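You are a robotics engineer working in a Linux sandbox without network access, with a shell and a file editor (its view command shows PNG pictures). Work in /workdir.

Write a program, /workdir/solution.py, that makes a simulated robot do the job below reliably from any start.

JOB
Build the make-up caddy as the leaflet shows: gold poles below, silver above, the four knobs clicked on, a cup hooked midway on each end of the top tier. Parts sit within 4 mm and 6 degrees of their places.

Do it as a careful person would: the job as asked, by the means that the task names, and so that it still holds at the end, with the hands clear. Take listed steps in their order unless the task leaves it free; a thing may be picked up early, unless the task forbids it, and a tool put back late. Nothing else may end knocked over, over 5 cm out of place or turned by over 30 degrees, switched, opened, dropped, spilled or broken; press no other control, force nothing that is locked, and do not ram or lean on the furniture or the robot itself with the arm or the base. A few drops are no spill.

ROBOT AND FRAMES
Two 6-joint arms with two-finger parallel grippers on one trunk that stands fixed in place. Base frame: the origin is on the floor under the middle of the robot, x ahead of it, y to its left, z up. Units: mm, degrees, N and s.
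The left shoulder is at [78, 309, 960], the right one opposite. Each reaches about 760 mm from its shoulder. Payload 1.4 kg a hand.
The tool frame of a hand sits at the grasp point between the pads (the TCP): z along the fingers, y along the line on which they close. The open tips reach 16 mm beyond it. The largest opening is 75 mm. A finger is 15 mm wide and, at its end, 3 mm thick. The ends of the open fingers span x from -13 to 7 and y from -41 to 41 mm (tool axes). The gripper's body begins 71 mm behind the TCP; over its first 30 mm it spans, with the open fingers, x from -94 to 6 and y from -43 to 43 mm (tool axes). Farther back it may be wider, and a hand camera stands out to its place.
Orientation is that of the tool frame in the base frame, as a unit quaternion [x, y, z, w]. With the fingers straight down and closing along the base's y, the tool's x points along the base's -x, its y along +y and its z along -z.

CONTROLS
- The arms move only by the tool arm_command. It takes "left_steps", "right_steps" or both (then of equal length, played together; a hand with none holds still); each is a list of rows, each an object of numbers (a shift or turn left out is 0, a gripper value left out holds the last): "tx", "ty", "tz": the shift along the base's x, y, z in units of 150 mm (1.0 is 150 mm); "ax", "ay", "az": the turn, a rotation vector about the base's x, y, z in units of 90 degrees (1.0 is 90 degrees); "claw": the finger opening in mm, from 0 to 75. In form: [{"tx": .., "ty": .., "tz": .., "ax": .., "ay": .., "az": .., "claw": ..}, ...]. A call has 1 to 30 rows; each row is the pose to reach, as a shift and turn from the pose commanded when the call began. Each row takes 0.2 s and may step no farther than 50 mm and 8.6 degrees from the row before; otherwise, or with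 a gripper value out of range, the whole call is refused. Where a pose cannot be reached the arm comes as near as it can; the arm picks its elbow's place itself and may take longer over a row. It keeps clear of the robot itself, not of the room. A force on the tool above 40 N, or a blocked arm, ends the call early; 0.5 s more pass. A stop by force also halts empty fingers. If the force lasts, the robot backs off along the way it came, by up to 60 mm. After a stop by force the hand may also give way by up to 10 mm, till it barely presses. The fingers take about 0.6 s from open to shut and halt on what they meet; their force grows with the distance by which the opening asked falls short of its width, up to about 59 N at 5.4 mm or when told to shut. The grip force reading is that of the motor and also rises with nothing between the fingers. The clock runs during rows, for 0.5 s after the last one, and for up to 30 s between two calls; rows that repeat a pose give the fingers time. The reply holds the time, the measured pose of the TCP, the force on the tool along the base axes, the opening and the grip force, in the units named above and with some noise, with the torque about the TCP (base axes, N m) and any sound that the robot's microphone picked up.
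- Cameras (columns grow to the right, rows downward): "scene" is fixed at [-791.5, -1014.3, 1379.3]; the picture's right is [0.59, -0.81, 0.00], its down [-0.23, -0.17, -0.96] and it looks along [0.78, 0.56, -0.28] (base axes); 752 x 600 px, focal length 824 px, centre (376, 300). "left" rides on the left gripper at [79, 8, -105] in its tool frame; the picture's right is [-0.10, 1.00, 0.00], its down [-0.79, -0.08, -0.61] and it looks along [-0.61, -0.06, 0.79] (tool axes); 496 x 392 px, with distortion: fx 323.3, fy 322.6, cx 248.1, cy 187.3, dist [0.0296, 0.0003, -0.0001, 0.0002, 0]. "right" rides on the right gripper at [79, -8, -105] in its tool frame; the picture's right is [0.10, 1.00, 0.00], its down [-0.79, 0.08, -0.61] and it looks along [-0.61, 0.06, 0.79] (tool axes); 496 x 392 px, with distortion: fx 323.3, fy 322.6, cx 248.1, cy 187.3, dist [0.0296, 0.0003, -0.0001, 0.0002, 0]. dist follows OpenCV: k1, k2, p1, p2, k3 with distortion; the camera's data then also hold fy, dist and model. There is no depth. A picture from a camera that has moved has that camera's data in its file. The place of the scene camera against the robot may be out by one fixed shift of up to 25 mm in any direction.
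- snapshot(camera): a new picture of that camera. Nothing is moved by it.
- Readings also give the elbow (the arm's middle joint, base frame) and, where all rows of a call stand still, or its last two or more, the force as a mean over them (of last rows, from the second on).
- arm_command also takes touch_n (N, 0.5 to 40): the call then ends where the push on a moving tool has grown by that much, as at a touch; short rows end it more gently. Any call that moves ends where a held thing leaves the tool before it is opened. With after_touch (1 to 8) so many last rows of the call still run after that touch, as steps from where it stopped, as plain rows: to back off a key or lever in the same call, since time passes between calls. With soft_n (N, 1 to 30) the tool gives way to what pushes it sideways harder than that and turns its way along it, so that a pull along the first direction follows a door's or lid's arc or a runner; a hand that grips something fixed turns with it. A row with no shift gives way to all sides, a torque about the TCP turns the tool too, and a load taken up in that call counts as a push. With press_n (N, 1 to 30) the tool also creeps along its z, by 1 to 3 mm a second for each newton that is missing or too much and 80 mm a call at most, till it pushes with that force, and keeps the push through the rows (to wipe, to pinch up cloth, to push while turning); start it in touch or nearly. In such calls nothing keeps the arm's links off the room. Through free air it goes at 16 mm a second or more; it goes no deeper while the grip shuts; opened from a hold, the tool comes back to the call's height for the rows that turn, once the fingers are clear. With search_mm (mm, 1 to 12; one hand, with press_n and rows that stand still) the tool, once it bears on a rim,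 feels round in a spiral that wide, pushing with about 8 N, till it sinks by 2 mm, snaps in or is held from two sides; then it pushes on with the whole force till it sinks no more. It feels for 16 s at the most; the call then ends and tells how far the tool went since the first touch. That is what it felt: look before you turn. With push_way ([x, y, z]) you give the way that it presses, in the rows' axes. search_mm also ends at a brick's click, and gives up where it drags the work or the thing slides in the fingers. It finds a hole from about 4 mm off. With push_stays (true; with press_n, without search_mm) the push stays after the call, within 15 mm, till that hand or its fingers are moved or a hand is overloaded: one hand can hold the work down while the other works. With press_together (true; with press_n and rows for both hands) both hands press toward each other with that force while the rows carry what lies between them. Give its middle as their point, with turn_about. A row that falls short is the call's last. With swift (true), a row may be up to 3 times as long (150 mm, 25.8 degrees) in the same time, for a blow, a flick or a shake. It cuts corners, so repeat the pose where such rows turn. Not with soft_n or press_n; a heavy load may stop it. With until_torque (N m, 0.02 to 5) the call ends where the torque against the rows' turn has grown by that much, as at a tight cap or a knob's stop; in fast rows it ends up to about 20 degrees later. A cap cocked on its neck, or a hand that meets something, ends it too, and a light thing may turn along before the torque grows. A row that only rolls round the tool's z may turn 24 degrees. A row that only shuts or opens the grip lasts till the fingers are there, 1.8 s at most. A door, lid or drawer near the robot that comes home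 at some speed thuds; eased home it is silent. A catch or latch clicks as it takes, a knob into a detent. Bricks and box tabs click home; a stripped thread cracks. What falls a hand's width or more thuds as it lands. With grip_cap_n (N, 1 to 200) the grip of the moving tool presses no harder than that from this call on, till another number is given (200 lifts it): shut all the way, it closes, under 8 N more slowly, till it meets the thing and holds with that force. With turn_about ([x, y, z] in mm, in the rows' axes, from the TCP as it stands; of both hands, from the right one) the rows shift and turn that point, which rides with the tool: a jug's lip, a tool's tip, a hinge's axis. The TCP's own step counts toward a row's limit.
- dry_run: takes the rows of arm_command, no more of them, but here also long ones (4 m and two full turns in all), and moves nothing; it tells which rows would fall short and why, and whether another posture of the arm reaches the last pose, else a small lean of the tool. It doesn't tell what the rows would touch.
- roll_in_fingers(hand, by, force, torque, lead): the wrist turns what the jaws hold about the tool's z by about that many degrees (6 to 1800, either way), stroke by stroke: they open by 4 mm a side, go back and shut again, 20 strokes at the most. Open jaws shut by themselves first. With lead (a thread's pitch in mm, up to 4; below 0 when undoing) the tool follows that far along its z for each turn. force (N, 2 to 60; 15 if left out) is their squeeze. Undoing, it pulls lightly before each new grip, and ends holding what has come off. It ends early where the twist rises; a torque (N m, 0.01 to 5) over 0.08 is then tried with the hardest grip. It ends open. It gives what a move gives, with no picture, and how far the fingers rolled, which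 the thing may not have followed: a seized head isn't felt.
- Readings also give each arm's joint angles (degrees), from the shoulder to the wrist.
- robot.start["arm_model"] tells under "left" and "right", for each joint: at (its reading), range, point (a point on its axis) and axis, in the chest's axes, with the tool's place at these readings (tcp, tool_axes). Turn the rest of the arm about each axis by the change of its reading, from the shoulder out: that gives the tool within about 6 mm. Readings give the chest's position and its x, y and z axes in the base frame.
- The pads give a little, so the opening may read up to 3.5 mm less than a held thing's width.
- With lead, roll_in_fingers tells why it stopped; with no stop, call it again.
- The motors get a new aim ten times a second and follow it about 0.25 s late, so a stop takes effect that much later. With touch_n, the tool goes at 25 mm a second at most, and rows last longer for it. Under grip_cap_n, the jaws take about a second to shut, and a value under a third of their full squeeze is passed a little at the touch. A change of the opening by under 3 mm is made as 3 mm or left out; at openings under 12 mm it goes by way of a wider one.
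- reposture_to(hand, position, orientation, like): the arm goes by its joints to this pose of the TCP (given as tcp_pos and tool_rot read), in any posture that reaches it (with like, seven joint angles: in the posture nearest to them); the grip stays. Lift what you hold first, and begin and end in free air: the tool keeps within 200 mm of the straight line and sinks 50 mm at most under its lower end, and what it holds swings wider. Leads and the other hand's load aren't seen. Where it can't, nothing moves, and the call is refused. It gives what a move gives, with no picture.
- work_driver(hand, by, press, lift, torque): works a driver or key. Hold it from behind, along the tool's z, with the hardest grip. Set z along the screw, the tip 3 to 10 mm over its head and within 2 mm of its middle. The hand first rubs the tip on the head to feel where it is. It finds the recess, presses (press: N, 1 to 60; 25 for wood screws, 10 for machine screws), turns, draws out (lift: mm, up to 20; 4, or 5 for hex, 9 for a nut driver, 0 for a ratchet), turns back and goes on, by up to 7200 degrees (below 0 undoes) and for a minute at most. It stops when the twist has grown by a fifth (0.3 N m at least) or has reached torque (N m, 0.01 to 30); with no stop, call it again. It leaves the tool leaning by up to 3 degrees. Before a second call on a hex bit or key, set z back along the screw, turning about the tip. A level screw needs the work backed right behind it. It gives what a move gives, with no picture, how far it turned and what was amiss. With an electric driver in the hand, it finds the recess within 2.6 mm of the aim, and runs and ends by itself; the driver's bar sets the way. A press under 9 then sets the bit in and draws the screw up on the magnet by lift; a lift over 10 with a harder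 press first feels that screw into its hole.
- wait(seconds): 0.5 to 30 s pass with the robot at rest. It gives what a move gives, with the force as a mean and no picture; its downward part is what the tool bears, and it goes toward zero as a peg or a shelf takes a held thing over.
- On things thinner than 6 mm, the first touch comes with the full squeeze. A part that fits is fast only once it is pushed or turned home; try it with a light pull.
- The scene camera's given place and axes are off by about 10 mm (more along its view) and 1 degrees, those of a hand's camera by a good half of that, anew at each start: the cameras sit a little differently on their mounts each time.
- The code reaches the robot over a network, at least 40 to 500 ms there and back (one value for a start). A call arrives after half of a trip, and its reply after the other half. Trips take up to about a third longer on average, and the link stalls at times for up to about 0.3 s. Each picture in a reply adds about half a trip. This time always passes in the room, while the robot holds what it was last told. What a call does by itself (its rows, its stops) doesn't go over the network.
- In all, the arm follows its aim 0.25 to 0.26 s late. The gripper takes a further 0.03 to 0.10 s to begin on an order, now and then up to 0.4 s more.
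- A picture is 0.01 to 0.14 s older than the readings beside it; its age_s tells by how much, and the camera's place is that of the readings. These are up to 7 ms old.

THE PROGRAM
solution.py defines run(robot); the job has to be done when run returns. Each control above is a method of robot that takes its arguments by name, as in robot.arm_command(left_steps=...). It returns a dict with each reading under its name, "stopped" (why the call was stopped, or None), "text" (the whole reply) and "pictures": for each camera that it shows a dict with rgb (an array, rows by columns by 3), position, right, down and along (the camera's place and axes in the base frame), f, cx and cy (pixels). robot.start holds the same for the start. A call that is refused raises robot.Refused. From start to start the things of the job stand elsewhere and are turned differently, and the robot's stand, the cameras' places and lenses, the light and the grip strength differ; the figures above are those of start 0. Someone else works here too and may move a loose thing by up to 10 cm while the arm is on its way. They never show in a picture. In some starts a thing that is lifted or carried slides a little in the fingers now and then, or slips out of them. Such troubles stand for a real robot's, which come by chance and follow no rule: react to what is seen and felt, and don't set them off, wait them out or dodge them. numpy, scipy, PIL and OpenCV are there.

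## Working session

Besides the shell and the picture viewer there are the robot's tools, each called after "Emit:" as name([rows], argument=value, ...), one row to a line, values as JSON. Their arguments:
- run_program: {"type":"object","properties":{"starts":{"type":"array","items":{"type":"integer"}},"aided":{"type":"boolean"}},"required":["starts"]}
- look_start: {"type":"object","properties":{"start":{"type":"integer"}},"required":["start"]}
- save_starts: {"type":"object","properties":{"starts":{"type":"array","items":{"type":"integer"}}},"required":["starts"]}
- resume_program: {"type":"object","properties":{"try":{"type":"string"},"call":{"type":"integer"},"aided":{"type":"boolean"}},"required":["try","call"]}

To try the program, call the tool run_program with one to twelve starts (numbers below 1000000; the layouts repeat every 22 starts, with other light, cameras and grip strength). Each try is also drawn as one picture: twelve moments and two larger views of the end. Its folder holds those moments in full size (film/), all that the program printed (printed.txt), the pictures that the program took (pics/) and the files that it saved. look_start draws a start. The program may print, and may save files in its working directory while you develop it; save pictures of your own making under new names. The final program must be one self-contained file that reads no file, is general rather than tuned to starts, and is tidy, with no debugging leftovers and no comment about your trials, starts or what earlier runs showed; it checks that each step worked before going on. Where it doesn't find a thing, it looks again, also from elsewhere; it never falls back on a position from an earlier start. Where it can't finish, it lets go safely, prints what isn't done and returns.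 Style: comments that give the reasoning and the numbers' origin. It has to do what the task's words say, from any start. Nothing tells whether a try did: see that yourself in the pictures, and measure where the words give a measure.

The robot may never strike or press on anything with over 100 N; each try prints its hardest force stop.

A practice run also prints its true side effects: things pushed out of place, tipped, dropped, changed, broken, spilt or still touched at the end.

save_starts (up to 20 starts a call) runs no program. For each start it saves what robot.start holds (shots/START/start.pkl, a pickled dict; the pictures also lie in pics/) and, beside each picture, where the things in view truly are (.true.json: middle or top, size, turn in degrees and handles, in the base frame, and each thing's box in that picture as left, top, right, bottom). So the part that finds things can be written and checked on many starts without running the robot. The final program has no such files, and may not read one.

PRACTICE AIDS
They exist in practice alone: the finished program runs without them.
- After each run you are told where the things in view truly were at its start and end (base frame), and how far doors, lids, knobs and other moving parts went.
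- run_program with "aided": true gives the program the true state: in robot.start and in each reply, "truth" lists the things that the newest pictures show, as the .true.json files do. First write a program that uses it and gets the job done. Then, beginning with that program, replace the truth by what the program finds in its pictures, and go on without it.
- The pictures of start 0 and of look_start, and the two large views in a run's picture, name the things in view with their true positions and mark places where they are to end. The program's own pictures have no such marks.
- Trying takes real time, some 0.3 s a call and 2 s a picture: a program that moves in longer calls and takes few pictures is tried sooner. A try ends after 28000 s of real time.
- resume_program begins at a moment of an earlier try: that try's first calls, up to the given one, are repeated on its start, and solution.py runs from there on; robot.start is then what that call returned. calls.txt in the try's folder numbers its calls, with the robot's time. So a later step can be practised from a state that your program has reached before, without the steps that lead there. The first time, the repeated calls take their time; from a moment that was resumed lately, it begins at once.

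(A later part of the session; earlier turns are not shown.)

```bash
cd /workdir; cat dev/src/80_bench.py
```

```text
# ------------------------------------------------------------------------- moving and looking

TABLE_AREA = (-230, 300), (-490, 490)       # where loose parts can lie within reach, in the mat's frame
GONE, DOUBTFUL = 0.22, 0.6                  # a part in its believed place gives a merit of 0.4 to 1
PATIENCE = 42                               # so many plain failures are borne in all


class Trouble(Exception):
    """A step did not work out; the message says how. A grave one uses up more of the patience."""

    def __init__(self, message, weight=1):
        super().__init__(message)
        self.weight = weight


def rows_for(arm, poses, claw=None, origin=None):
    """The argument of arm_command or dry_run that leads from the origin through the poses."""
    steps = [step_between(arm.reading if origin is None else origin, T) / [150, 150, 150, 90, 90, 90] for T in poses]
    grip = {} if claw is None else {"claw": float(claw)}
    return {arm.name + "_steps": [dict(zip(("tx", "ty", "tz", "ax", "ay", "az"), s.tolist()), **grip) for s in steps]}


def note(*words):
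    print(*words)


class Bench:
    """The robot and all that is known about the table: it moves the arms and looks."""

    def __init__(self, robot):
        self.robot, self.belief, self.heard = robot, Belief(), ""
        self.arms = [Arm(self.belief, name) for name in SIDES]
        self.read(robot.start)
        self.homes = {arm: backward(arm.side, shift(270, 430 * arm.side, 1010) @ pointing(20 * arm.side, 0))
                      for arm in self.arms}
        self.mat = self.new(MAT, None, shift(500, 0, MAT_TOP))
        upright = spread((0.5, 0.5, 0.2), (0.4, 0.4, 0))
        self.parts = [self.new(kind, self.mat, shift(ROW_X, side * y), upright)
                      for kind, side in ((GOLD, 1), (SILVER, -1)) for y in ROW_YS]
        fittings = [self.new(kind, self.mat, shift(ROW_X, y)) for kind, ys in ((HOLDER, ROW_YS), (PEG, PEG_YS)) for y in ys]
        self.known = [self.mat, *fittings, *self.parts]
        self.base = self.new(BASE, self.mat, np.eye(4))
        self.parts += [self.base] + [self.new(kind, self.mat, np.eye(4)) for kind in [TIER] * 2 + [CUP] * 2 + [KNOB] * 4]
        self.floor = MAT_TOP + GOLD_TIP + 15        # until the table has been seen, the arms stay above all parts
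        self.seen = []                              # the sightings of the last look
        self.suspect = None                         # a place at which things were not as believed

    def new(self, kind, parent, T, covariance=np.zeros((6, 6))):
        return Thing(self.belief, kind, parent, T, covariance)

    def other(self, arm):
        return self.arms[arm is self.arms[0]]

    def held_by(self, arm):
        return next((thing for thing in self.known if thing.parent is arm), None)

    def free_arms(self):
        return [arm for arm in self.arms if not self.held_by(arm)]

    def missing(self):
        return [part for part in self.parts if part not in self.known]

    def lose(self, thing):
        self.suspect = thing.middle
        thing.put(self.mat, thing.T, 0, 0)
        self.known.remove(thing)

    def space(self, without=None, around=None):
        """The things that stand, and the arm `around` as it is now."""
        clouds = [apply(thing.T, thing.kind.skin) for thing in self.known[1:]
                  if thing is not without and thing.parent not in self.arms]
        if around:
            clouds.append(arm_cloud(around, around.q, around.width, self.load(around)))
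        return Space(self.mat.T, clouds, self.floor)

    def load(self, arm):
        """Some 400 points on what the arm holds, in the tool frame."""
        thing = self.held_by(arm)
        return thing and apply(thing.guess.T, thing.kind.skin[::len(thing.kind.skin) // 400 + 1])

    # ------------------------------------------------------------------------------------ moving

    def read(self, reply):
        self.heard += str(reply.get("heard", ""))
        for arm in self.arms:
            turned = Rotation.from_quat(reply[arm.name + "_tool_rot"]).as_matrix()
            arm.read(pose(turned, arm.bias + reply[arm.name + "_tcp_pos"]))
            arm.width, arm.force = max(reply[arm.name + "_gripper_width"], 0), np.array(reply[arm.name + "_ft_force"])

    def command(self, arm, poses, claw=None, origin=None, **options):
        """Plays rows through these read poses. They count from the reading, so the lead that the
        command has over the soft arm is kept."""
        reply = self.robot.arm_command(**rows_for(arm, poses, claw, origin), **options)
        self.read(reply)
        thing = self.held_by(arm)
        if thing and arm.width < 0.8:       # the thinnest wall still keeps the jaws 1.9 mm apart
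            self.lose(thing)
            raise Trouble(f"the {thing.kind.name} slipped out of the {arm.name} hand")
        if reply["stopped"]:
            self.suspect = arm.T[:3, 3]
            raise Trouble(f"the {arm.name} arm was stopped: {reply['stopped']}", PATIENCE / 3)
        if "would meet" in reply["text"]:
            raise Trouble(f"the {arm.name} arm was held back from the robot itself")

    def grip(self, arm, opening, force=200):
        self.command(arm, [arm.reading] * 3, opening, grip_cap_n=force)

    def make_room(self, arm, postures, width):
        """Sends the other arm home if it is in the way of these postures."""
        other = self.other(arm)
        space = Space(self.mat.T, [arm_cloud(other, other.q, other.width, self.load(other))])
        if space.tree_distance(*ball_centres(arm, np.array(postures), width, self.load(arm))).min() < 13:
            self.find_way(other, self.homes[other])

    def travel(self, arm, goal, claw=None, polite=True):
        """Takes the arm to these joint angles on a free way, and gives whether it got there. If asked
        politely, the other arm makes room."""
        other = self.other(arm)
        if claw is not None and claw < arm.width - 3:
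            self.grip(arm, claw)
        if polite:
            self.make_room(arm, [goal], max(arm.width, claw or 0))
        there = self.find_way(arm, goal) or (
            polite and self.find_way(other, self.homes[other]) and self.find_way(arm, goal))
        if there and claw is not None and claw > arm.width + 3:
            self.grip(arm, claw)
        return there

    def find_way(self, arm, goal):
        """Plans a way and plays it in rows of at most 40 mm and 7 degrees, shorter ones toward its ends
        and corners. Gives whether the arm got there."""
        path, poses = find_path(arm, self.space(around=self.other(arm)), goal, self.load(arm)), [arm.reading]
        if path is None:
            return False
        for a, b in itertools.pairwise(path):
            q = straight(a, b, 10)
            steps = np.array([step_between(A, B) for A, B in itertools.pairwise(forward(arm.side, q))])
            effort = np.r_[0, np.cumsum(np.maximum(norm(steps[:, :3]) / 40, norm(steps[:, 3:]) / 7))]
            count = math.ceil(effort[-1] + 1.2)
            speeds = np.minimum(np.minimum(np.arange(count), np.arange(count)[::-1]) + 0.4, 1)
            shares = np.interp(np.cumsum(speeds) / speeds.sum() * effort[-1], effort, np.linspace(0, 1, len(q)))
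            poses += list(forward(arm.side, a + shares[:, None] * (b - a)))
        for k in range(0, len(poses) - 1, 30):
            # An arm that is held back would leave the planned way, so the robot is asked first.
            leg = poses[k + 1:k + 31]
            if "would meet" in self.robot.dry_run(**rows_for(arm, leg, origin=poses[k]))["text"]:
                note("  dry run says no")
                return False
            self.command(arm, leg, origin=poses[k])
            if norm(step_between(arm.reading, leg[-1]) * [1, 1, 1, 3, 3, 3]) > 30:
                note("  fell short", step_between(arm.reading, leg[-1]))
                return False
        return True

    def shift_by(self, arm, step, speed=15):
        """Moves the command straight by a step, so many mm a row."""
        count = min(30, math.ceil(max(norm(step[:3]) / speed, norm(step[3:]) / 4, 1)))
        self.command(arm, [stepped(arm.reading, step * (k + 1) / count) for k in range(count)])

    def servo(self, arm, T, tolerance, tries=2, speed=12):
        """Brings the real tool straight to T. The soft arm misses, so it is sent on by what is left; far
        out it sticks and then jumps, so later steps are cut down."""
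        for share in (1, 1, 0.7, 0.5, 0.5)[:tries]:
            step = step_between(arm.T, T)
            if max(norm(step[:3]), norm(step[3:])) > tolerance:
                self.shift_by(arm, share * step_between(arm.reading, arm.reading_for(T)), speed)

    # ----------------------------------------------------------------------------------- looking

    def picture(self, arm):
        reply = self.robot.snapshot(camera=arm.name)
        picture, self.heard = reply["pictures"][arm.name], self.heard + str(reply.get("heard", ""))
        camera = pose(np.transpose([picture["right"], picture["down"], picture["along"]]), picture["position"])
        tool = camera @ inverse(camera_mount(arm.side))
        arm.bias += 0.3 * np.clip(step_between(arm.reading, tool)[:3], -1.5, 1.5)
        arm.read(tool)
        return picture

    def view(self, arm, own_slop=False):
        """A new view. One that is to outlast the arm's next move needs a slop of its own."""
        picture = self.picture(arm)
        slop = Guess(self.belief, np.eye(4), SLOP) if own_slop else arm.slop
        blocks = arm.blocks() + self.other(arm).blocks() + [apply(DECK[0], box(*np.outer(DECK[1], (-1, 1))))]
        return View(picture, arm.balance, arm.links(arm.q) + [slop, arm.mount], blocks)

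    def fit(self, views, widest=30):
        return fit(self.belief, views, self.known, [thing for thing in self.known if thing.kind is not PEG], widest)

    def merit(self, views, thing):
        """From 0 to 1, how well the last look bears out a thing's pose. If little of it shows, it tends to a half."""
        share, count = agreement(self.seen, thing)
        colour = colour_agreement(views, thing, [other for other in self.known if other is not thing])
        note("      merit", thing.kind.name, share, count, colour)
        return (share * min(1, colour / 0.5) * count + 5) / (count + 10)

    def riders(self, mover):
        return [thing for thing in self.known if thing.rides_on(mover)]

    def shake(self, mover, mm):
        """Allows that a thing has slid between the pads, or been nudged on what carries it, by about so much."""
        if mover.parent in self.arms:
            mover.loosen((mm, 0.3 * mm, mm), (0.4 * mm, 1.3 * mm, 0.4 * mm), mover.parent.T)
        else:
            loose = 0.05 if len(self.riders(mover)) > 1 else 0.4        # the caddy stands on its four feet
            mover.loosen((mm, mm, loose * mm), np.array([loose, loose, min(80 / mover.kind.shape.radius, 3)]) * mm)

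    def slips(self, mover):
        """Motions by which a thing may have gone astray, and their sizes: along its own axes, and in the
        plane of the pads or of the table. The first is no motion."""
        held, radius = mover.parent in self.arms, mover.kind.shape.radius
        plane = mover.parent.T @ shift(z=8) @ turn(X, 90) if held else shift(*mover.middle)
        along = np.arange(-1, 1, 0.01) * max(radius, 25)
        x, y = grid(*[np.linspace(-1, 1, 41) * (14 if held else 22)] * 2)
        u, v, angle = RANDOM.normal(size=(3, 600)) * [[6], [6], [min(600 / radius, 30)]] * RANDOM.uniform(size=(3, 600))
        motions = np.concatenate([shift()[None], mover.T @ shift(*np.kron(np.eye(3), along)) @ inverse(mover.T),
                                  plane @ np.r_[shift(x, y), shift(u, v) @ turn(Z, angle)] @ inverse(plane)])
        corners = apply(mover.T, mover.kind.skin[::len(mover.kind.skin) // 8])
        return motions, norm(apply(motions, corners) - corners).mean(1)

    def reconsider(self, mover, views, prior):
        """The fit follows the nearest edges, which are the wrong ones after a slip or a nudge. So the
        edges vote on many motions, and the winner is fitted too. It stays if it explains clearly more."""
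        riders, (motions, sizes) = self.riders(mover), self.slips(mover)
        share, count = agreement(self.seen, *riders)
        margins = (3 + 0.03 * count) * (1 + np.minimum(sizes, 12) / 6)      # a long jump needs more proof
        votes = sum(s.votes(motions) for s in self.seen if s.thing in riders) - margins
        if not count or (share > DOUBTFUL and votes.max() < votes[0] + margins[0]):
            return
        fitted, self.belief.P = self.belief.saved(), prior.copy()
        mover.guess.T = inverse(mover.parent.T) @ motions[votes.argmax()] @ mover.T
        self.shake(mover, 2 if share > DOUBTFUL else 3)
        seen = self.fit(views)
        new_share, new_count = agreement(seen, *riders)
        better = (new_share - share) * min(count, new_count) > margins[votes.argmax()]
        note("    refit" if better else "    kept", mover.kind.name, share, count, new_share, new_count, sizes[votes.argmax()], votes.max() - votes[0])
        if better:
            self.seen = seen
        else:
            self.belief.restore(fitted)

    def settle(self, views, things):
        """Fits all known things to the views, and makes sure of those given. Gives their merits."""
        prior = self.belief.P.copy()
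        self.seen = self.fit(views)
        for mover in dict.fromkeys(thing.root() for thing in things):
            self.reconsider(mover, views, prior)
        return {thing: self.merit(views, thing) for thing in things}

    def look(self, arms, *things, least=GONE):
        """Takes a picture with each of the arms and makes sure of the things."""
        merits = self.settle([self.view(arm) for arm in arms], things)
        note("    look", [(thing.kind.name, merit) for thing, merit in merits.items()])
        for thing, merit in merits.items():
            if merit < least:
                self.suspect = thing.middle
                raise Trouble(f"the {thing.kind.name} is not where it was")

    def calibrate(self, arm):
        """The camera sits up to 17 mm from its given place. Its own fingers, dark against the wall, show where."""
        self.travel(arm, backward(arm.side, shift(450, 430 * arm.side, 1000) @ pointing(20 * arm.side, 38)))
        count = len(self.belief.guesses)
        for opening in (20, 75):
            self.grip(arm, opening)
            picture = self.picture(arm)
            arm.balance = white_balance([picture])
            body = [corners for link, corners in arm_blocks(arm.side, arm.width)[:1]]
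            fingers = [self.new(FINGERS[s], None, shift(y=s * arm.width / 2), spread(0.1, 0.05)) for s in (1, -1)]
            seen = fit(self.belief, [View(picture, arm.balance, [arm.mount], body)], fingers, fingers)
            note("fingers", arm.name, [agreement(seen, finger) for finger in fingers])
        self.belief.forget_from(count)
        arm.lens = View(picture, arm.balance, [arm.mount], [c for link, c in arm_blocks(arm.side, 75) if link == 6])

    def tour(self, spots, count, distances, earlier=()):
        """Takes so many views that between them show the spots as often and as variously as may be."""
        def shown(arm, cameras):
            seen = apply(inverse(cameras), spots)
            visible = arm.lens.shows(arm.lens.pixels(seen), seen[..., Z])
            toward = cameras[:, None, :3, 3] - spots
            visible &= toward[..., Z] * (spots[:, X] - DECK_EDGE) > -toward[..., X] * (DECK_TOP - spots[:, Z])
            return visible * np.minimum(1, 350 / norm(toward)) ** 2 * (unit(toward)[..., Z] > 0.35), unit(toward)

        space, options, chosen = self.space(), [], []
        for arm in self.free_arms():
            q, cameras = viewpoints(arm, space, spots, distances, (-25, 35), 300)
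            worth, toward = shown(arm, cameras)
            if len(spots) < 40:
                worth = worth * line_of_sight(space, cameras, spots, 45)
            options += [[arm, *option] for option in zip(q, worth, toward)]
        taken = [tuple(a[0] for a in shown(self.arms[0], view.T[None])) for view in earlier]
        for _ in range(min(count, len(options))):
            for worth, toward in taken:
                for option in options:      # a spot that has been seen is worth less, most so from the same side
                    option[2] = option[2] * (1 - worth * (0.3 + 0.6 * np.maximum((option[3] * toward).sum(1), 0) ** 8))
            arm, q, *last = options.pop(max(range(len(options)), key=lambda k: options[k][2].sum()))
            chosen.append((arm, q))
            taken = [last]
        views = []
        while chosen:
            arm, q = chosen.pop(min(range(len(chosen)), key=lambda k: norm((chosen[k][1] - chosen[k][0].q) * SWING)
                                    + 1e4 * (chosen[k][0] is not chosen[0][0])))
            if self.travel(arm, q, 75):
                views.append(self.view(arm, own_slop=True))
        return views

    def ground(self, spacing, around=None, radius=0):
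        """Points a little above the mat's level: all over the table, or just around a place."""
        points = apply(self.mat.T, np.stack(grid(*(np.arange(*ends, spacing) for ends in TABLE_AREA), [10]), -1))
        return points if around is None else points[norm(points[:, :2] - around[:2]) < radius]

    def survey(self):
        """Finds the mat, the arms' errors and the loose parts."""
        for arm in self.arms:
            self.calibrate(arm)
        count, views = len(self.belief.guesses), []
        for arm, (x, y, heading) in itertools.product(self.arms, ((300, 330, -5), (280, 150, -25))):
            self.travel(arm, backward(arm.side, shift(x, y * arm.side, 1020) @ pointing(heading * arm.side, 0)))
            views.append(self.view(arm, own_slop=True))
        if rough_mat(views) is None:
            views += self.tour(self.ground(35), 8, (280, 450), views)
        if (rough := rough_mat(views)) is None:
            raise Trouble("the mat is not to be seen", PATIENCE / 2)
        self.mat.guess.reset(rough, spread((25, 25, 1), (0.05, 0.05, 3)))
        views += self.tour(self.ground(35), 12, (280, 450), views)
        prior = self.belief.P.copy()
        fit(self.belief, views, self.known, [self.mat], 60)
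        self.belief.P = prior       # the same pictures are used again, with the poles to sharpen the fit
        seen = self.fit(views, 12)
        note("mat", untwist(self.mat.T), agreement(seen, self.mat), [arm.offsets for arm in self.arms])
        self.floor = MAT_TOP + HOOK_TOP + 10        # the poles are known now, and the rest is lower than this
        self.find_missing(views, self.ground(20))
        self.belief.forget_from(count)
        self.floor = self.mat.T[Z, 3] - MAT_THICKNESS

    def find(self, kind, views, area, floor, tries, known):
        """Yields the poses of parts of one kind that rest on a floor. Doubtful places get a closer look."""
        (low, high), loose = (area.min(0), area.max(0)), spread(4, (5, 5, 4 if kind in (BASE, TIER) else 20))
        least = 0.3 if kind.colour else 0.5         # edges alone match by chance more easily than with a colour
        for poses in itertools.islice(rough_poses(views, kind, (low[X], high[X]), (low[Y], high[Y]), floor, known), tries):
            merit, T = best_match(views, kind, poses, known, loose)
            note("find", kind.name, merit, T[:3, 3])
            if least / 2 < merit < 0.6:
                middle, near = apply(poses[0], kind.shape.middle), 170 + 1.2 * kind.shape.radius
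                closer = self.tour(middle + kind.shape.radius * BALL[:12] * [1, 1, 0], 3, (near, near + 70))
                views += closer
                self.fit(closer, 8)
                merit, T = max((merit, T), best_match(views, kind, poses + [T], known, loose), key=lambda r: r[0])
                note("  closer", merit, T[:3, 3])
            if merit > least:
                yield T

    def found(self, thing, T, views):
        thing.put(self.mat, T, 3, 4)
        self.known.append(thing)
        fit(self.belief, views, self.known, [thing], 6)

    def find_missing(self, views, area):
        """Seeks the missing parts on the table, and then in the trays."""
        for kind in (BASE, TIER, CUP, KNOB, GOLD, SILVER):
            floors = [(area, self.mat.T[Z, 3] - 2)]
            floors += [(apply(tray.T, tray.kind.shape.points), tray.T[Z, 3] + (17.5 if tray.kind is BASE else 2))
                       for tray in self.known if tray.kind in (BASE, TIER) and kind not in (BASE, TIER)]
            for points, floor in floors:
                missing = [part for part in self.missing() if part.kind is kind]
                for thing, T in zip(missing, self.find(kind, views, points, floor, len(missing) + 4, self.known)):
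                    self.found(thing, T, views)
```

```bash
cd /workdir; sed -n 1,270p dev/src/90_job.py
```

```text
# -------------------------------------------------------------------------------------- the job

# A place in the caddy: the leaflet's step, the part's kind, which place carries it, its pose on that
# carrier, and how far it slides from first touch to home.
Place = collections.namedtuple("Place", "name step kind carrier T depth")
TRIES = 8               # for each place
TIDY_BEFORE = "base", "gold pole 1", "silver pole 1", "upper tier"      # each time, some part has made way
CUP_PLAY = 4.0          # the hook's slot is 6 mm wide, the tier's wall 2


def caddy_places():
    """In the leaflet's order. The base will stand with its +y side away from the robot; the corners
    on that side come first, as the near poles would be in the way of the hand."""
    def corners(step, kind, carrier, z, depth):
        return [Place(f"{kind.name} {k + 1}", step, kind, carrier, shift(*xy, z), depth) for k, xy in enumerate(CORNERS)]

    gold_pin, silver_pin = GOLD_TIP - GOLD_SHOULDER, SILVER_TIP - SILVER_SHOULDER
    cup = shift(-TRAY_X - CUP_X, 0, TIER_RIM - CUP_RIM)     # against the wall, where it hangs upright
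    places = [Place("base", 1, BASE, None, np.eye(4), 0),
              *corners(2, GOLD, "base", SOCKET_FLOOR, SOCKET_TOP - SOCKET_FLOOR),
              Place("lower tier", 3, TIER, "base", shift(z=SOCKET_FLOOR + GOLD_SHOULDER), gold_pin),
              *corners(4, SILVER, "lower tier", BOSS_TOP, gold_pin - BOSS_TOP),
              Place("upper tier", 5, TIER, "lower tier", shift(z=BOSS_TOP + SILVER_SHOULDER), silver_pin),
              *corners(6, KNOB, "upper tier", BOSS_TOP, silver_pin - BOSS_TOP),
              *(Place(f"cup {k + 1}", 6, CUP, "upper tier", turn(Z, 180 * k) @ cup, CUP_RIM - LIP_END) for k in (0, 1))]
    return {place.name: place for place in places}


PLACES = caddy_places()


def pose_in_caddy(place):
    return place.T if place.carrier is None else pose_in_caddy(PLACES[place.carrier]) @ place.T


def nearest_likeness(kind, T, wanted):
    """The likeness of T that is turned most nearly like `wanted`."""
    if kind in (GOLD, SILVER, KNOB):
        M = inverse(T) @ wanted
        return T @ turn(Z, math.degrees(math.atan2(M[Y, X] - M[X, Y], M[X, X] + M[Y, Y])))
    return max(likenesses(kind, T), key=lambda L: np.trace(L[:3, :3].T @ wanted[:3, :3]))


def miss(thing, goal):
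    """The step from the goal to where the thing is."""
    return step_between(goal, nearest_likeness(thing.kind, thing.T, goal))


class Builder(Bench):
    def __init__(self, robot):
        super().__init__(robot)
        self.filled = {}                        # place name -> the part in it
        self.failures = collections.Counter()   # by place name
        self.patience, self.site = PATIENCE, None
        self.setbacks = 0                       # how often the present step has failed before
        self.picked_at = {}                     # part -> the pose from which it was last taken

    @property
    def whim(self):
        """How much chance goes into the choices, lest a failure repeat itself."""
        return 0.02 + 0.4 * self.setbacks

    def loose(self, *kinds):
        return [part for part in self.parts if part in self.known and part not in self.filled.values()
                and (part.kind in kinds or not kinds)]

    def goal(self, place):
        return self.site if place.carrier is None else self.filled[place.carrier].T @ place.T

    def caddy_cloud(self):
        """Points on the finished caddy."""
        site = self.base.T if self.filled else self.site
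        return np.concatenate([apply(site @ pose_in_caddy(place), place.kind.skin) for place in PLACES.values()])[::2]

    def sits(self, thing, place):
        """The task allows 4 mm and 6 degrees."""
        off = miss(thing, self.goal(place))
        return norm(thing.middle - apply(self.goal(place), thing.kind.shape.middle)) < 3.5 and norm(off[3:]) < 5.5

    # ---------------------------------------------------------------------------------- handling

    def approach(self, arm, tool, height, opening):
        """Takes the hand to a height above a pose of the tool; from there it will go straight down and up."""
        self.make_room(arm, [arm.joints_for(tool)], opening)
        if not self.travel(arm, arm.joints_for(shift(z=height) @ tool), None if self.held_by(arm) else opening):
            raise Trouble(f"there is no free way for the {arm.name} arm")
        arm.opening, arm.way_up = opening, tool[Z, 3] + height

    def rise(self, arm):
        self.servo(arm, shift(z=arm.way_up - arm.T[Z, 3]) @ arm.T, 4)
        arm.way_up = None

    def pick(self, move):
        arm, thing, grasp = move.arm, move.thing, move.grasp
        if thing.parent is arm:
            return

        def start():
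            return nearest_likeness(thing.kind, thing.T, move.start)

        self.approach(arm, start() @ grasp.T, HOVER[thing.kind], grasp.opening)
        thing.loosen((1.5, 1.5, 0.2), (0.3, 0.3, 1.5))
        for height, tolerance in ((22, 2), (0, 0.9)):
            self.look([arm], thing, least=max(GONE, 0.5 - 0.1 * self.setbacks))
            note("  pick", thing.kind.name, miss(thing, move.start))
            if norm(miss(thing, move.start)[:3]) > 8:
                raise Trouble(f"the {thing.kind.name} has moved")
            self.servo(arm, shift(z=height) @ start() @ grasp.T, tolerance, 2 if height else 5, 10)
        note("  at", step_between(arm.T, start() @ grasp.T), arm.force)
        self.suspect = thing.middle
        if norm(step_between(arm.T, start() @ grasp.T)[:3]) > 5:
            raise Trouble(f"the hand does not get down to the {thing.kind.name}")
        self.grip(arm, 0, 20 if grasp.width > 40 else 200)         # gently across the thin cup
        note("  width", arm.width, grasp.width)
        if not max(0.8, grasp.width - 4) < arm.width < grasp.width + 3:
            raise Trouble(f"the grip missed the {thing.kind.name}")
        self.suspect, self.picked_at[thing] = None, thing.T
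        held = inverse(arm.T) @ start()
        held[Y, 3] -= (held @ grasp.T)[Y, 3]                        # the jaws have centred it
        thing.put(arm, arm.T @ held, (1.5, 0.5, 1.5), (1.5, 3, 1.5), arm.T @ shift(z=8))
        self.rise(arm)
        self.look([arm], thing)
        note("  held", untwist(thing.guess.T @ grasp.T), arm.width)

    def check_hold(self, move):
        """A part that has slid or swivelled in the fingers may need another plan."""
        thing = move.thing
        if grasp_costs(move.arm, self.space(without=thing), thing.kind, [present_grasp(thing)], move.goal[None], slack=SLACK) == np.inf:
            raise Trouble(f"the {thing.kind.name} has shifted in the fingers")

    def release(self, arm, parent, T, *doubt):
        self.held_by(arm).put(parent, T, *doubt)
        self.grip(arm, arm.opening)
        self.rise(arm)

    def steer(self, arm, T, ahead):
        """Moves the command by the step from the real tool to T, and on by another step."""
        step = ahead + step_between(arm.reading, arm.reading_for(T))
        arm.sent = stepped(arm.sent, step)
        self.shift_by(arm, step, 3)
        note("  push", step_between(T, arm.T), arm.T[Z, 3], arm.force, arm.reading[Z, 3] - arm.sent[Z, 3], self.heard)

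    def lower(self, arm, tool, height, lowest):
        """Goes down a line in steps till the held part bears. Gives the force that it then bears with.
        Friction alone accounts for about 3 N in the force reading and 4 mm of lag."""
        arm.sent, idle = arm.reading, arm.force[Z]
        while arm.force[Z] - idle < 4.5 and arm.reading[Z, 3] - arm.sent[Z, 3] < 8 and height() > lowest:
            self.steer(arm, tool(height()), np.array([0, 0, -5, 0, 0, 0]))
        return arm.force[Z] - idle

    def ease(self, arm, T):
        """Takes the load off by sending the command back the way it came, to where the tool is at T."""
        back = step_between(arm.sent, arm.reading_for(T))
        count = math.ceil(max(norm(back[:3]) / 8, norm(back[3:]) / 3))
        self.command(arm, [stepped(arm.sent, back * (k + 1) / count) for k in range(count)], origin=arm.sent)

    def set_down(self, move):
        arm, thing = move.arm, move.thing

        def tool(height):
            return shift(z=height) @ move.goal @ inverse(thing.guess.T)

        self.check_hold(move)
        self.approach(arm, tool(0), HOVER[thing.kind], move.grasp.opening)
        self.shake(thing, 1.5)
        seen = self.settle([self.view(arm)], [thing])[thing] > GONE
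        self.check_hold(move)
        if seen:
            self.servo(arm, tool(8), 1.5)
            self.shake(thing, 0.5)
            self.settle([self.view(arm)], [thing])
        self.lower(arm, tool, lambda: miss(thing, move.goal)[Z], 0.5)
        note("  down", miss(thing, move.goal), arm.force)
        self.release(arm, self.mat, move.goal, (3, 3, 0.3), (0.5, 0.5, 8))
        self.look([arm], thing)
        note("  rests", miss(thing, move.goal))

    def watch(self, move, place, stay):
        """Sends the free hand to where it sees the joint from the side, clear of the worker's way down.
        `stay` is what it is worth to spare it the journey."""
        worker, watcher, tool = move.arm, self.other(move.arm), move.goal @ inverse(move.thing.guess.T)
        # A press sends the command some 45 mm beyond the tool, and the robot keeps the arms apart there, too.
        way = worker.joints_for(shift(z=[0, HOVER[place.kind], -45 if place.kind is KNOB else -15]) @ tool)
        big = place.kind is TIER
        target = apply(move.goal, [[0, 0, 15 if big else place.depth + (25 if place.kind is CUP else 4)]])
        space = self.space().plus(*(arm_cloud(worker, q, move.grasp.opening, self.load(worker)) for q in way))
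        q, cameras = viewpoints(watcher, space, target, (230, 330) if big else (150, 320), (-5, 50))
        q, cameras = np.r_[q, [watcher.q]], np.r_[cameras, [watcher.T @ watcher.mount.T]]
        seen = apply(inverse(cameras), target)[:, 0]
        toward, own = cameras[:, :3, 3] - target, (tool @ worker.mount.T)[:3, 3] - target[0]
        crossing = abs(cross(unit(toward * [1, 1, 0]), unit(own * [1, 1, 0]))[:, Z])
        free = line_of_sight(self.space().plus(arm_cloud(worker, way[0], worker.width)), cameras, target, 16)[:, 0]
        shown = watcher.lens.shows(watcher.lens.pixels(seen), seen[:, Z]) & (abs(unit(seen)[:, X]) < 0.3)
        crowded = self.space(around=worker).clearance(watcher, q, 75) < 15      # the worker would have to make room
        merit = (crossing - norm(toward) / 300 - abs(unit(toward)[:, Z] - 0.5) - norm((q - watcher.q) * SWING) / 4000
                 + 2 * free + 3 * shown - 0.4 * crowded + RANDOM.uniform(0, self.whim / 3, len(q)))
        merit[-1] += stay - 9 * (space.clearance(watcher, watcher.q, watcher.width) < 15)
        note("  watch", merit.max() - 5, len(q), toward[merit.argmax()], crowded[merit.argmax()])
        for k in np.argsort(-merit)[:3]:
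            if k == len(q) - 1 or self.travel(watcher, q[k], 75, polite=worker.way_up is None):
                break

    def look_at_joint(self, move, place):
        """One camera cannot tell depth, so the watcher goes elsewhere if it makes out too little."""
        watcher = self.other(move.arm)
        for again in range(3):
            if again:
                self.watch(move, place, -2)
            self.look(self.arms, move.thing, self.filled[place.carrier])
            theirs = [s for s in self.seen if s.view.chain[-1] is watcher.mount]
            on_part, on_caddy = (math.prod(agreement(theirs, *things)) for things in ([move.thing], self.riders(self.base)))
            note("    watched", on_part, on_caddy)
            if (on_part > 6 and on_caddy > 15) or self.setbacks >= TRIES / 2:
                return
        raise Trouble(f"the {watcher.name} hand finds no view of the {place.kind.name}")

    def push_home(self, arm, place, tool, height):
        """Lowers the held part till it bears, and presses a knob on till it snaps. Gives whether that
        worked. Under load the soft wrist would drag the light caddy sideways, so each step also steers
        back onto the line, and in the end the command goes back the way it came."""
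        self.heard = ""
        newtons = self.lower(arm, tool, height, -6)
        home, bearing = -6 < height() < max(3.5, place.depth / 3), height() + FLEX * newtons
        if home and place.kind is KNOB:
            for newtons in [5] + [3] * 10:              # it takes about 14 N; the task names 30 at the most
                if not self.snapped() and arm.force[Z] < 30 and height() > -30 * FLEX - 4:
                    self.steer(arm, tool(height()), arm.lead_for(newtons))
            home, bearing = self.snapped(), bearing - 1.5
        self.ease(arm, tool(bearing))
        note("  eased", miss(self.held_by(arm), self.goal(place)), arm.force, home, self.heard)
        return home

    def snapped(self):
        return max(self.heard.rfind("snap"), self.heard.rfind("click")) > self.heard.rfind("pop")

    def insert(self, move, place):
        arm, thing, carrier = move.arm, move.thing, self.filled[place.carrier]
        both, aside = [arm, self.other(arm)], np.zeros(2)

        def goal():
            return nearest_likeness(place.kind, self.goal(place), move.goal)

        def height():
            return miss(thing, goal())[Z]

        def tool(z):
            # A cup comes down with the wall in the middle of its slot, and only then goes up against it.
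            out = CUP_PLAY / 2 * (place.kind is CUP and z > 7)
            return shift(*aside * (z > place.depth - 4), z) @ goal() @ shift(-out) @ inverse(thing.guess.T)

        self.check_hold(move)
        self.watch(move, place, 0.1)
        self.shake(self.base, 1)
        self.look(both[1:], carrier)
        self.approach(arm, tool(0), max(HOVER[thing.kind], place.depth + 18), move.grasp.opening)
        for attempt in range(4):
            self.shake(thing, 1.5 + attempt)
            self.look(both, thing, carrier)
            self.check_hold(move)
            note("  hover", untwist(thing.guess.T @ move.grasp.T))
            for gap in (12, 3, 3, 3):
                self.servo(arm, tool(place.depth + gap), 0.8 if gap < 5 else 2, speed=10)
                self.shake(thing, 0.4)
                believed = miss(thing, goal())
                self.look_at_joint(move, place)
                note("  gap", gap, miss(thing, goal()), miss(thing, goal()) - believed)
                if gap < 5 and norm(miss(thing, goal()) - believed) < 1:
                    break
            self.servo(arm, tool(place.depth + 3), 0.8, 4)
            if self.push_home(arm, place, tool, height):
```

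```bash
cd /workdir; sed -n 271,520p dev/src/90_job.py
```

```text
                break
            self.servo(arm, shift(z=place.depth + 14 - height()) @ arm.T, 3, speed=6)
            self.shake(self.base, 1)
            aside = 1.2 * attempt * unit(RANDOM.normal(size=2))     # in case the pictures mislead
        else:
            raise Trouble(f"the {thing.kind.name} does not go home")
        self.release(arm, carrier, goal(), 1.5, 2.5)
        self.shake(self.base, 1)
        if place.kind is KNOB and self.snapped():       # pulling at it now would lift the tier
            self.seat(thing, place)
        self.look(both, thing)
        note("  seated", miss(thing, goal()), self.heard)
        if not thing.seated:
            if place.kind is KNOB or not self.sits(thing, place):
                raise Trouble(f"the {thing.kind.name} does not sit right")
            self.seat(thing, place)

    def seat(self, thing, place):
        """The fits hold a part more exactly than a picture can tell; only a cup has play."""
        carrier = self.filled[place.carrier]
        thing.put(carrier, *((thing.T, 1, 1.5) if place.kind is CUP else (self.goal(place), 0.4, 0.4)))
        thing.seated, self.filled[place.name] = True, thing

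    # ---------------------------------------------------------------------------------- planning

    def resting_spots(self, thing, space, count=90):
        """Free places on the mat, the roomiest of many random ones. A tier may hang over the edge."""
        kind, rest = thing.kind, resting_poses(thing.kind)[thing.kind in (GOLD, SILVER)]
        x, y, yaw = (RANDOM.uniform(-limit, limit, 2000) for limit in (MAT_X, MAT_Y, 180))
        spots = self.mat.T @ shift(x, y) @ turn(Z, yaw) @ rest
        spots = spots[spots[:, X, 3] < 580 + kind.shape.radius]
        points = apply(spots, kind.skin[::len(kind.skin) // 100])
        spare = 35 if kind is TIER else -3
        on_mat = (abs(apply(inverse(self.mat.T), points)[..., :2]) < [MAT_X + spare, MAT_Y + spare]).all((1, 2))
        room = space.distance(points[on_mat], 15.0).min(1) + 15
        for tray in self.known:         # a flat part could lie inside a tray without being near its skin
            if tray.kind in (BASE, TIER) and tray is not thing:
                room[box_distance(spots[on_mat, :3, 3], tray.T, (TRAY_X, TRAY_Y, 50)) < 0] = 0
        return spots[on_mat][np.argsort(-np.minimum(room, 25 if kind is TIER else 40), kind="stable")[:min(count, (room > 12).sum())]]

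    def stopover(self, thing, goal):
        """The best move that puts a thing down somewhere, to be taken anew."""
        space = self.space(without=thing)
        later = space if thing is self.base else space.plus(self.caddy_cloud())
        spots = self.resting_spots(thing, later)
        if not len(spots):
            return Move(np.inf, thing, None, None, None, None)
        move = detour(self.arms, ways_to_hold(self.arms, thing, space, self.whim, True), thing, goal, spots, space,
                      later if thing.kind in (KNOB, CUP) else space)
        return last_resort(thing, spots, space) if move.cost == np.inf and thing.parent in self.arms else move

    def put_aside(self, move):
        note(" detour", move.cost, move.arm and move.arm.name, move.arm and move.goal[:3, 3])
        if move.cost == np.inf:
            raise Trouble(f"no grasp brings the {move.thing.kind.name} to its place")
        self.pick(move)
        self.set_down(move)

    def fetch(self, things, goal, afresh):
        """Picks up the handiest of the things in a grasp that reaches the goal, if need be after stopovers.
        One that is in a hand already goes first; `afresh` has it put down and taken anew."""
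        for thing in things:
            if thing.parent in self.arms:
                things = [thing]
                if afresh:
                    self.put_aside(self.stopover(thing, goal))
        for _ in range(4):
            moves = []
            for thing in things:
                space = self.space(without=thing)
                moves.append(direct_move(ways_to_hold(self.arms, thing, space, self.whim), thing, goal, space))
            move = min(moves, key=lambda m: (m.cost, norm(m.thing.middle - goal[:3, 3])))
            note(" direct", [m.cost for m in moves], move.arm.name)
            stop = self.stopover(move.thing, goal) if move.cost > 6 else move      # 6: within mm of a limit
            if move.cost < stop.cost + 1:
                self.pick(move)
                return move
            self.put_aside(stop)
            things = [move.thing]
        raise Trouble(f"no grasp brings the {things[0].kind.name} to its place")

    def choose_site(self):
        """Where the caddy is to stand: across the robot's front, near enough for both arms, its feet
        on the mat, clear of poles, pegs and tiers, and with few small parts to clear away."""
        x, y = grid(np.arange(-100, 100, 5), np.arange(-60, 61, 5))
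        sites = self.mat.T @ shift(x, y) @ turn(Z, -90)
        costs = abs(sites[:, X, 3] - 430) / 40 + abs(sites[:, Y, 3]) / 40
        feet = np.array([[x, y, 4] for x, y in CORNERS])
        for thing in self.known[1:]:
            points = apply(inverse(sites), apply(thing.T, thing.kind.skin[::len(thing.kind.skin) // 40 + 1]))
            if thing.kind is PEG:
                costs += 20 * (norm(points[:, :, None] - feet).min((1, 2)) < 14)
            elif thing is not self.base and thing.parent not in self.arms:
                gap = norm(np.maximum(abs(points[..., :2]) - [TRAY_X, TRAY_Y], 0)).min(1)
                costs += 0.4 * (gap < 40) if thing.kind in (KNOB, CUP) else 20 * (gap < 8) + np.exp(-gap / 15)
        self.site = sites[costs.argmin()]
        note("site", self.site[:3, 3], costs.min())

    def tidy(self):
        """Takes away the small parts that lie on the site, and those that the caddy would put out of reach."""
        caddy = self.caddy_cloud()
        for thing in sorted(self.loose(CUP, KNOB), key=lambda thing: thing.parent not in self.arms):
            ways = ways_to_hold(self.arms, thing, self.space(without=thing).plus(caddy))
            cost = min(costs.min() for _, _, costs, _, _ in ways)
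            under = not self.filled and box_distance(thing.middle, self.site, (TRAY_X, TRAY_Y, 50)) < 15 + thing.kind.shape.radius
            note("prepare", thing.kind.name, thing.middle, under, cost)
            if under or cost > 4 or thing.parent in self.arms:
                goals = [self.site @ pose_in_caddy(place) for place in PLACES.values() if place.kind is thing.kind]
                move = self.stopover(thing, min(goals, key=lambda T: norm(T[:3, 3] - thing.middle)))
                if under or move.cost < np.inf:
                    self.put_aside(move)

    def fill(self, place):
        note("==", place.name)
        if not self.loose(place.kind):
            self.search(None)
        if not self.loose(place.kind):
            raise Trouble(f"no {place.kind.name} is to be found", PATIENCE / 6)
        if not any(thing.parent in self.arms for thing in self.loose(place.kind)):
            if place.kind is BASE:
                self.choose_site()
            if place.name in TIDY_BEFORE and self.setbacks < TRIES / 2:
                self.tidy()
        move = self.fetch(self.loose(place.kind), self.goal(place), self.setbacks % 3 == 2)
        if place.kind is not BASE:
            return self.insert(move, place)
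        self.set_down(move)
        off = miss(self.base, self.site)
        if norm(off[:3]) > 12 or norm(off[3:5]) > 2:
            raise Trouble("the base does not stand right")
        self.base.put(self.mat, nearest_likeness(BASE, self.base.T, self.site), (1, 1, 0.3), (0.2, 0.2, 0.5))
        self.filled[place.name] = self.base

    # -------------------------------------------------------------------------- checks and rescue

    def refind_caddy(self, views, area):
        """A caddy that has been shifted is found again by its topmost tray."""
        tray = [thing for thing in self.filled.values() if thing.kind in (BASE, TIER)][-1]
        if self.settle(views, [tray])[tray] < DOUBTFUL - 0.15:
            rest = [thing for thing in self.known if not thing.rides_on(self.base)]
            for T in itertools.islice(self.find(tray.kind, views, area, tray.T[Z, 3], 2, rest), 1):
                x, y, _, _, _, yaw = step_between(tray.T, nearest_likeness(tray.kind, T, tray.T))
                self.base.put(self.mat, stepped(self.base.T, np.array([x, y, 0, 0, 0, yaw])), (3, 3, 0.5), (0.3, 0.3, 2))
                if len(self.filled) == 1:
                    self.filled.clear()

    def review(self, views, things):
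        """Makes sure of the things. A part of the last step that sits badly becomes loose again, and a
        loose one that the pictures leave in doubt becomes missing. Gives the merits."""
        top = max((PLACES[name].step for name in self.filled), default=0)
        for thing in things:
            thing.loosen(*((1, 1.5) if thing.seated else (0.5, 0.5)))
        places, merits = {thing: PLACES[name] for name, thing in self.filled.items()}, self.settle(views, things)
        for thing, merit in merits.items():
            place = places.get(thing)
            note("  review", thing.kind.name, merit, place and miss(thing, self.goal(place)))
            if place and place.step == top and (merit < GONE or place.kind is CUP and not self.sits(thing, place)):
                thing.seated, place = False, None
                del self.filled[places[thing].name]
            if merit < DOUBTFUL - 0.11 and not place:
                self.lose(thing)
        return merits

    def search(self, around):
        """Looks round a place where something was amiss, and all over the table if parts are still missing."""
        count, area = len(self.belief.guesses), self.ground(20, around, 170)
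        things = [thing for thing in self.parts if thing in self.known and thing.parent not in self.arms
                  and (around is None or norm((thing.middle - around)[:2]) < 130 + thing.kind.shape.radius)]
        spots = np.concatenate([self.ground(35, around, 170)] + [thing.middle + 15 * BALL[:2] for thing in things])
        views = self.tour(spots, 12 if around is None else 6, (260, 420))
        if self.filled and self.base in things:
            self.refind_caddy(views, area)
        merits = self.review(views, things)
        for thing in self.missing():        # it may have dropped back where it came from, or into a place
            poses = [self.goal(place) for place in PLACES.values() if place.kind is thing.kind
                     and place.carrier in self.filled and place.name not in self.filled]
            for T in poses + [self.picked_at.get(thing, thing.T)]:
                merit, T = best_match(views, thing.kind, [T], self.known, spread(3, 4))
                if merit > 0.5 and thing not in self.known:
                    self.found(thing, T, views)
        self.find_missing(views, area)
        self.known += [thing for thing in self.missing() if merits.get(thing, 0) > GONE + 0.1]      # nothing fits better
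        self.belief.forget_from(count)
        self.suspect = None
        if self.missing() and around is not None:
            self.search(None)

    def recover(self):
        """After trouble: the hands come up, and what is in doubt is looked at."""
        for arm in self.arms:
            if arm.way_up is not None:
                if not self.held_by(arm):
                    self.grip(arm, arm.opening)
                self.rise(arm)
        if self.suspect is not None:
            self.search(self.suspect)

    def inspect(self):
        """Looks at the caddy from all round."""
        count, things = len(self.belief.guesses), list(self.filled.values())
        spots = np.concatenate([thing.middle + 10 * BALL[:2] for thing in things if thing.kind not in (BASE, TIER)])
        self.shake(self.base, 1)
        self.review(self.tour(spots, 4, (230, 330)), things)
        self.belief.forget_from(count)

    def next_place(self):
        """The first open place of the leaflet's current step that has not been given up."""
        places = [place for place in PLACES.values() if place.name not in self.filled]
        places = [place for place in places if place.step == places[0].step and self.failures[place.name] < TRIES]
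        return places[0] if places and self.patience > 0 else None

    def attempt(self, name, action):
        self.setbacks = self.failures[name]
        try:
            self.recover()
            action()
        except (Trouble, self.robot.Refused) as trouble:
            print(f"{name}: {trouble}")
            note("TROUBLE", name, trouble)
            self.failures[name] += 1
            self.patience -= getattr(trouble, "weight", 1)

    def build(self):
        while self.floor > self.mat.T[Z, 3] and self.patience > 0:
            self.attempt("survey", self.survey)
        for _ in range(3):
            while place := self.next_place():
                self.attempt(place.name, lambda: self.next_place() is place and self.fill(place))
            if len(self.filled) > 1 and self.patience > 0:
                self.attempt("inspection", self.inspect)
            if not self.next_place():
                break

    def finish(self):
        """Puts down what a hand still holds and takes the hands clear."""
        for arm, _ in itertools.product(self.arms, range(3)):
            self.suspect = None
            if thing := self.held_by(arm):
                self.attempt("letting go", lambda: self.put_aside(self.stopover(thing, thing.T)))
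        for arm in self.arms:
            self.suspect = None
            self.attempt("leaving", lambda: self.travel(arm, self.homes[arm]))


def run(robot):
    builder = Builder(robot)
    builder.build()
    builder.finish()
    undone = [name for name in PLACES if name not in builder.filled]
    print("Not done: " + ", ".join(undone) if undone else "The caddy is built.")
```

```bash
cd /workdir; python3 dev/summ.py runs/015_start* ; cat dev/summ.py; cat dev/t14.py; sed -n '/== cup 1/,$p' runs/015_start3/log.txt | grep -v "merit" | head -80 | cut -c1-220
```

```text
015_start1 |badr!moved|badrr|g1+|g2+|g3+|g4+|l+|s1+|s2r+|s3r+|s4+|u+|k1rr+|k2rr+|k3+|k4drr+|c1rrrr!one|c1rrr!cup|c1drrrrrr!one LIMIT ['949', '1479']
015_start13 |badrdrr!hand|bar|g1r+|g2+|g3+|g4+|lr+|s1+|s2+|s3+|s4+|u+|k1+|k2+|k3r+|k4+|c1+|c2+ ['925', '1531']
015_start14 |badrrddr!wasr|bad|g1+|g2+|g3+|g4+|l+|s1r+|s2r+|s3+|s4+|u+|k1+|k2+|k3!was|k3+|k4+|c1+|c2rr+ ['894', '1551']
015_start16 |ba|g1+|g2+|g3+|g4+|lr+|s1+|s2+|s3+|s4r+|u+|k1rr+|k2r!knob|k2!knob|k2dr!one|k2+|k3dr!hand LIMIT ['771', '1165']
015_start18 |badrr|g1rr+|g2+|g3r+|g4r!moved|g4r+|lr+|s1+|s2+|s3+|s4+|ur+|k1+|k2r+|k3r+|k4r+|c1rrrrrrr+|c2rr+ ['845', '1315']
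015_start3 |bad|g1r+|g2+|g3+|g4r!moved|g4+|l+|s1+|s2+|s3+|s4+|urr+|k1+|k2+|k3+|k4dr!knob|k4+|c1drr!oner|c1rr+|c2rrrrrrrr+!right|c2rrr!finge|c2drr----!home|c2----!home|c2r----!home|c2drr-r-+!was|c2d!was|c2d!was LIMIT ['1412', '2048']
015_start4 |badrdrrr|g1drrr-+|g2-+|g3+|g4r+|lr+|s1!handrr|s1r+|s2r!moved|s2r+|s3r+|s4rr-rr-rr-r-!home|s4rr-rrr---!home|s4dd!polerr|s4r!moved|s4r!pole|s4d!place|s4d!place|s4d!place ['942', '1625']
015_start7 |ba|g1+|g2+|g3rr+|g4+|lr+|s1d+|s2r!moved|s2r+|s3+|s4+|ur!moved|ur!moved|udr!oner|ud!place|ud!place|ud!place|ud!place|ud!place ['561', '806']
import sys,re,glob
for d in sys.argv[1:]:
    out=[]; cur=None
    for l in open(d+'/log.txt'):
        w=l.split()
        if len(w)<3: continue
        if w[2]=='==': out.append('|'+w[3][0]+(w[3][1] if w[3][0]=='b' else '')+w[-1][0]*(w[-1].isdigit()))
        elif w[2]=='watch': out.append('' if float(w[3])>-.9 else '(w%.0f)'%float(w[3]))
        elif w[2]=='eased': out.append('+' if 'True' in l else '-')
        elif w[2]=='detour': out.append('d')
        elif w[2]=='refit': out.append('r')
        elif w[2]=='TROUBLE': out.append('!'+w[-1][:5])
        elif w[2]=='LIMIT': out.append(' LIMIT')
        last=w
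    print(d.split('/')[-1],''.join(out)[:420],last[:2])
from runner import *
from caddy import *
def recs(n,run='011'):
    f=open(f'/workdir/runs/{run}_start{n}/rec.pkl','rb')
    while True:
        try: yield pickle.load(f)
        except Exception: return
if __name__=='__main__':
  for n in (1,2,3,8,11,12,16,18):
    S={0:[],1:[]}; O={0:[],1:[]}
    for r in recs(n):
        if r['call']>700: break
        for k,(T,R,off) in enumerate(r['arms']):
            side=(1,-1)[k]; S[k].append(untwist(inverse(forward(side,backward(side,R)+off))@T)); O[k].append(off)
    for k in (0,1):
        s=np.array(S[k]); o=np.array(O[k]); print(n,k,'rms',fmt(np.sqrt((s**2).mean(0))*[1,1,1,10,10,10]),'max',fmt(abs(s).max(0)*[1,1,1,10,10,10]),'off',fmt(o[0]),fmt(o[-1]))
793 1139 == cup 1
793 1139  direct (inf inf) left
793 1139  detour 1.78 left [499.6 277.8 749.3]
797 1148     look ((cup 0.80))
797 1148   pick cup [-0.0 -0.3 -0.0 0.2 -0.1 1.1]
800 1152     look ((cup 0.65))
800 1152   pick cup [0.2 -0.5 -0.1 0.3 -0.2 1.0]
802 1154   at [-0.2 -0.3 0.6 -0.1 -0.1 -0.3] [-0.1 -0.1 0.2]
803 1157   width 43.70 44.40
806 1159     look ((cup 0.76))
806 1159   held [-0.1 0.2 -1.4 0.3 1.7 0.3] 43.70
812 1166   push [-0.2 -1.1 -6.2 -0.0 -0.0 0.2] 779.20 [-0.1 0.7 -0.1] -1.17 snap
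813 1167   push [1.6 0.6 -3.1 -0.1 -0.1 -0.4] 776.07 [-5.6 0.2 8.2] 0.73 snap
813 1167   down [1.7 0.6 -1.4 -0.1 -0.1 -0.4] [-5.6 0.2 8.2]
816 1171     look ((cup 0.82))
816 1171   rests [0.9 0.5 -0.0 0.2 -0.1 3.7]
816 1171  direct (0.53) left
820 1177     look ((cup 0.78))
820 1177   pick cup [-0.2 -1.5 0.1 0.0 0.0 -2.5]
822 1180     look ((cup 0.61))
822 1180   pick cup [-0.4 -1.6 0.1 -0.0 0.2 -3.1]
825 1183   at [-0.5 0.4 0.5 -0.1 -0.1 0.1] [1.8 0.8 0.9]
826 1184   width 2.20 2.00
828 1186     look ((cup 0.86))
828 1186   held [-1.4 -0.0 -2.7 -0.7 -0.4 -0.9] 2.20
828 1186   watch -0.09 170 [-41.4 -244.6 126.7] False
831 1189     look ((tier 0.66))
835 1195     look ((cup 0.68) (tier 0.75))
835 1195   hover [-1.3 -0.2 -2.9 -0.4 -0.4 -0.6]
839 1199     refit cup 0.40 176 0.62 178 1.16 2.53
839 1199     refit base 0.36 356 0.59 380 7.53 64.58
839 1199     look ((cup 0.68) (tier 0.63))
839 1199     watched 22.82 164.07
839 1199   gap 12 [-3.1 -1.3 33.9 -3.0 0.0 0.8] [-9.9 2.4 1.3 -1.6 1.9 0.7]
841 1205 TROUBLE cup 1 the left arm was stopped: stopped in row 2 (left hand): the force on the tool passed its limit at 40 N (the readings are from after the stop); the commanded pose is now the measured one
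842 1205 done cup 1 cpu 384.67
864 1236     refit base 0.57 1588 0.81 1640 1.23 6.77
864 1236   review gold pole 0.46 [-0.4 -0.9 -0.3 -0.4 -0.0 0.0]
864 1236   review gold pole 0.50 [0.1 -0.1 0.0 0.0 0.1 -0.0]
864 1236   review silver pole 0.50 [0.4 -0.5 -0.4 -0.1 -0.0 0.0]
864 1236   review silver pole 0.90 [0.4 0.1 -0.3 0.2 -0.8 -0.0]
864 1236   review base 0.78 [1.1 0.7 -3.3 -0.1 0.5 -0.4]
864 1236   review tier 0.91 [-0.0 -0.5 -0.2 0.0 -0.0 0.2]
864 1236   review tier 0.91 [-0.3 -0.3 0.7 0.2 -0.2 -0.2]
864 1236   review knob 0.80 [0.5 1.1 0.5 -0.0 -1.1 -0.0]
864 1236   review knob 0.69 [-0.9 0.1 0.1 -0.8 0.4 0.0]
864 1236 == cup 1
864 1236  direct (0.17) left
864 1236   watch -0.08 153 [-11.6 -259.3 118.1] False
867 1252     look ((tier 0.85))
871 1256     refit cup 0.64 186 0.81 185 2.06 14.18
871 1256     look ((cup 0.79) (tier 0.91))
871 1256   hover [-1.3 0.3 -1.5 -1.0 8.8 0.1]
875 1261     look ((cup 0.62) (tier 0.83))
875 1261     watched 23.00 174.37
875 1261   gap 12 [0.9 2.7 26.1 0.2 -0.1 0.3] [0.3 0.1 -0.5 0.1 -0.0 0.1]
879 1264     refit cup 0.53 149 0.60 149 0.71 5.99
879 1264     look ((cup 0.60) (tier 0.83))
879 1264     watched 17.00 179.00
879 1264   gap 3 [1.0 2.5 18.1 0.2 -1.4 -0.6] [1.4 1.1 0.2 0.0 -1.4 -0.4]
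883 1272     kept cup 0.55 147 0.56 147 0.71 10.08
883 1272     look ((cup 0.55) (tier 0.87))
883 1272     watched 17.00 174.00
883 1272   gap 3 [-0.3 0.7 17.0 -0.0 0.0 0.0] [-0.2 0.1 0.0 0.1 0.1 -0.1]
886 1280   push [-1.4 0.5 -5.5 0.1 0.4 0.1] 970.13 [0.0 -0.5 0.5] -0.50 
887 1281   push [0.6 0.5 -5.6 0.0 -0.0 0.2] 964.48 [-0.8 0.0 0.3] -1.07 
888 1282   push [-0.2 -1.0 -4.5 0.0 -0.1 -0.2] 959.95 [0.5 0.1 0.1] -0.56 
889 1283   push [3.7 -1.6 -1.0 -0.6 -1.0 -0.1] 958.97 [0.6 0.1 3.3] 3.54 
890 1284   push [4.6 -1.7 -1.2 -0.5 -1.1 -0.0] 957.95 [-2.3 1.6 6.0] 7.41 
891 1285   eased [1.2 0.4 1.4 0.2 -0.0 0.1] [1.1 -0.4 0.0] True 
895 1288     look ((cup 0.76))
895 1288   seated [-0.3 -1.1 -1.1 -2.1 -0.1 -0.0] 
896 1288 done cup 1 cpu 416.14
896 1288 == cup 2
896 1288  direct (1.23) right
900 1297     look ((cup 0.87))
900 1297   pick cup [0.4 -0.9 0.0 0.0 -0.1 -0.3]
902 1300     look ((cup 0.65))
902 1300   pick cup [0.3 -0.8 -0.0 0.0 -0.1 -0.4]
905 1304   at [-0.3 -0.4 0.2 0.1 0.1 0.2] [-0.9 0.5 0.0]
```

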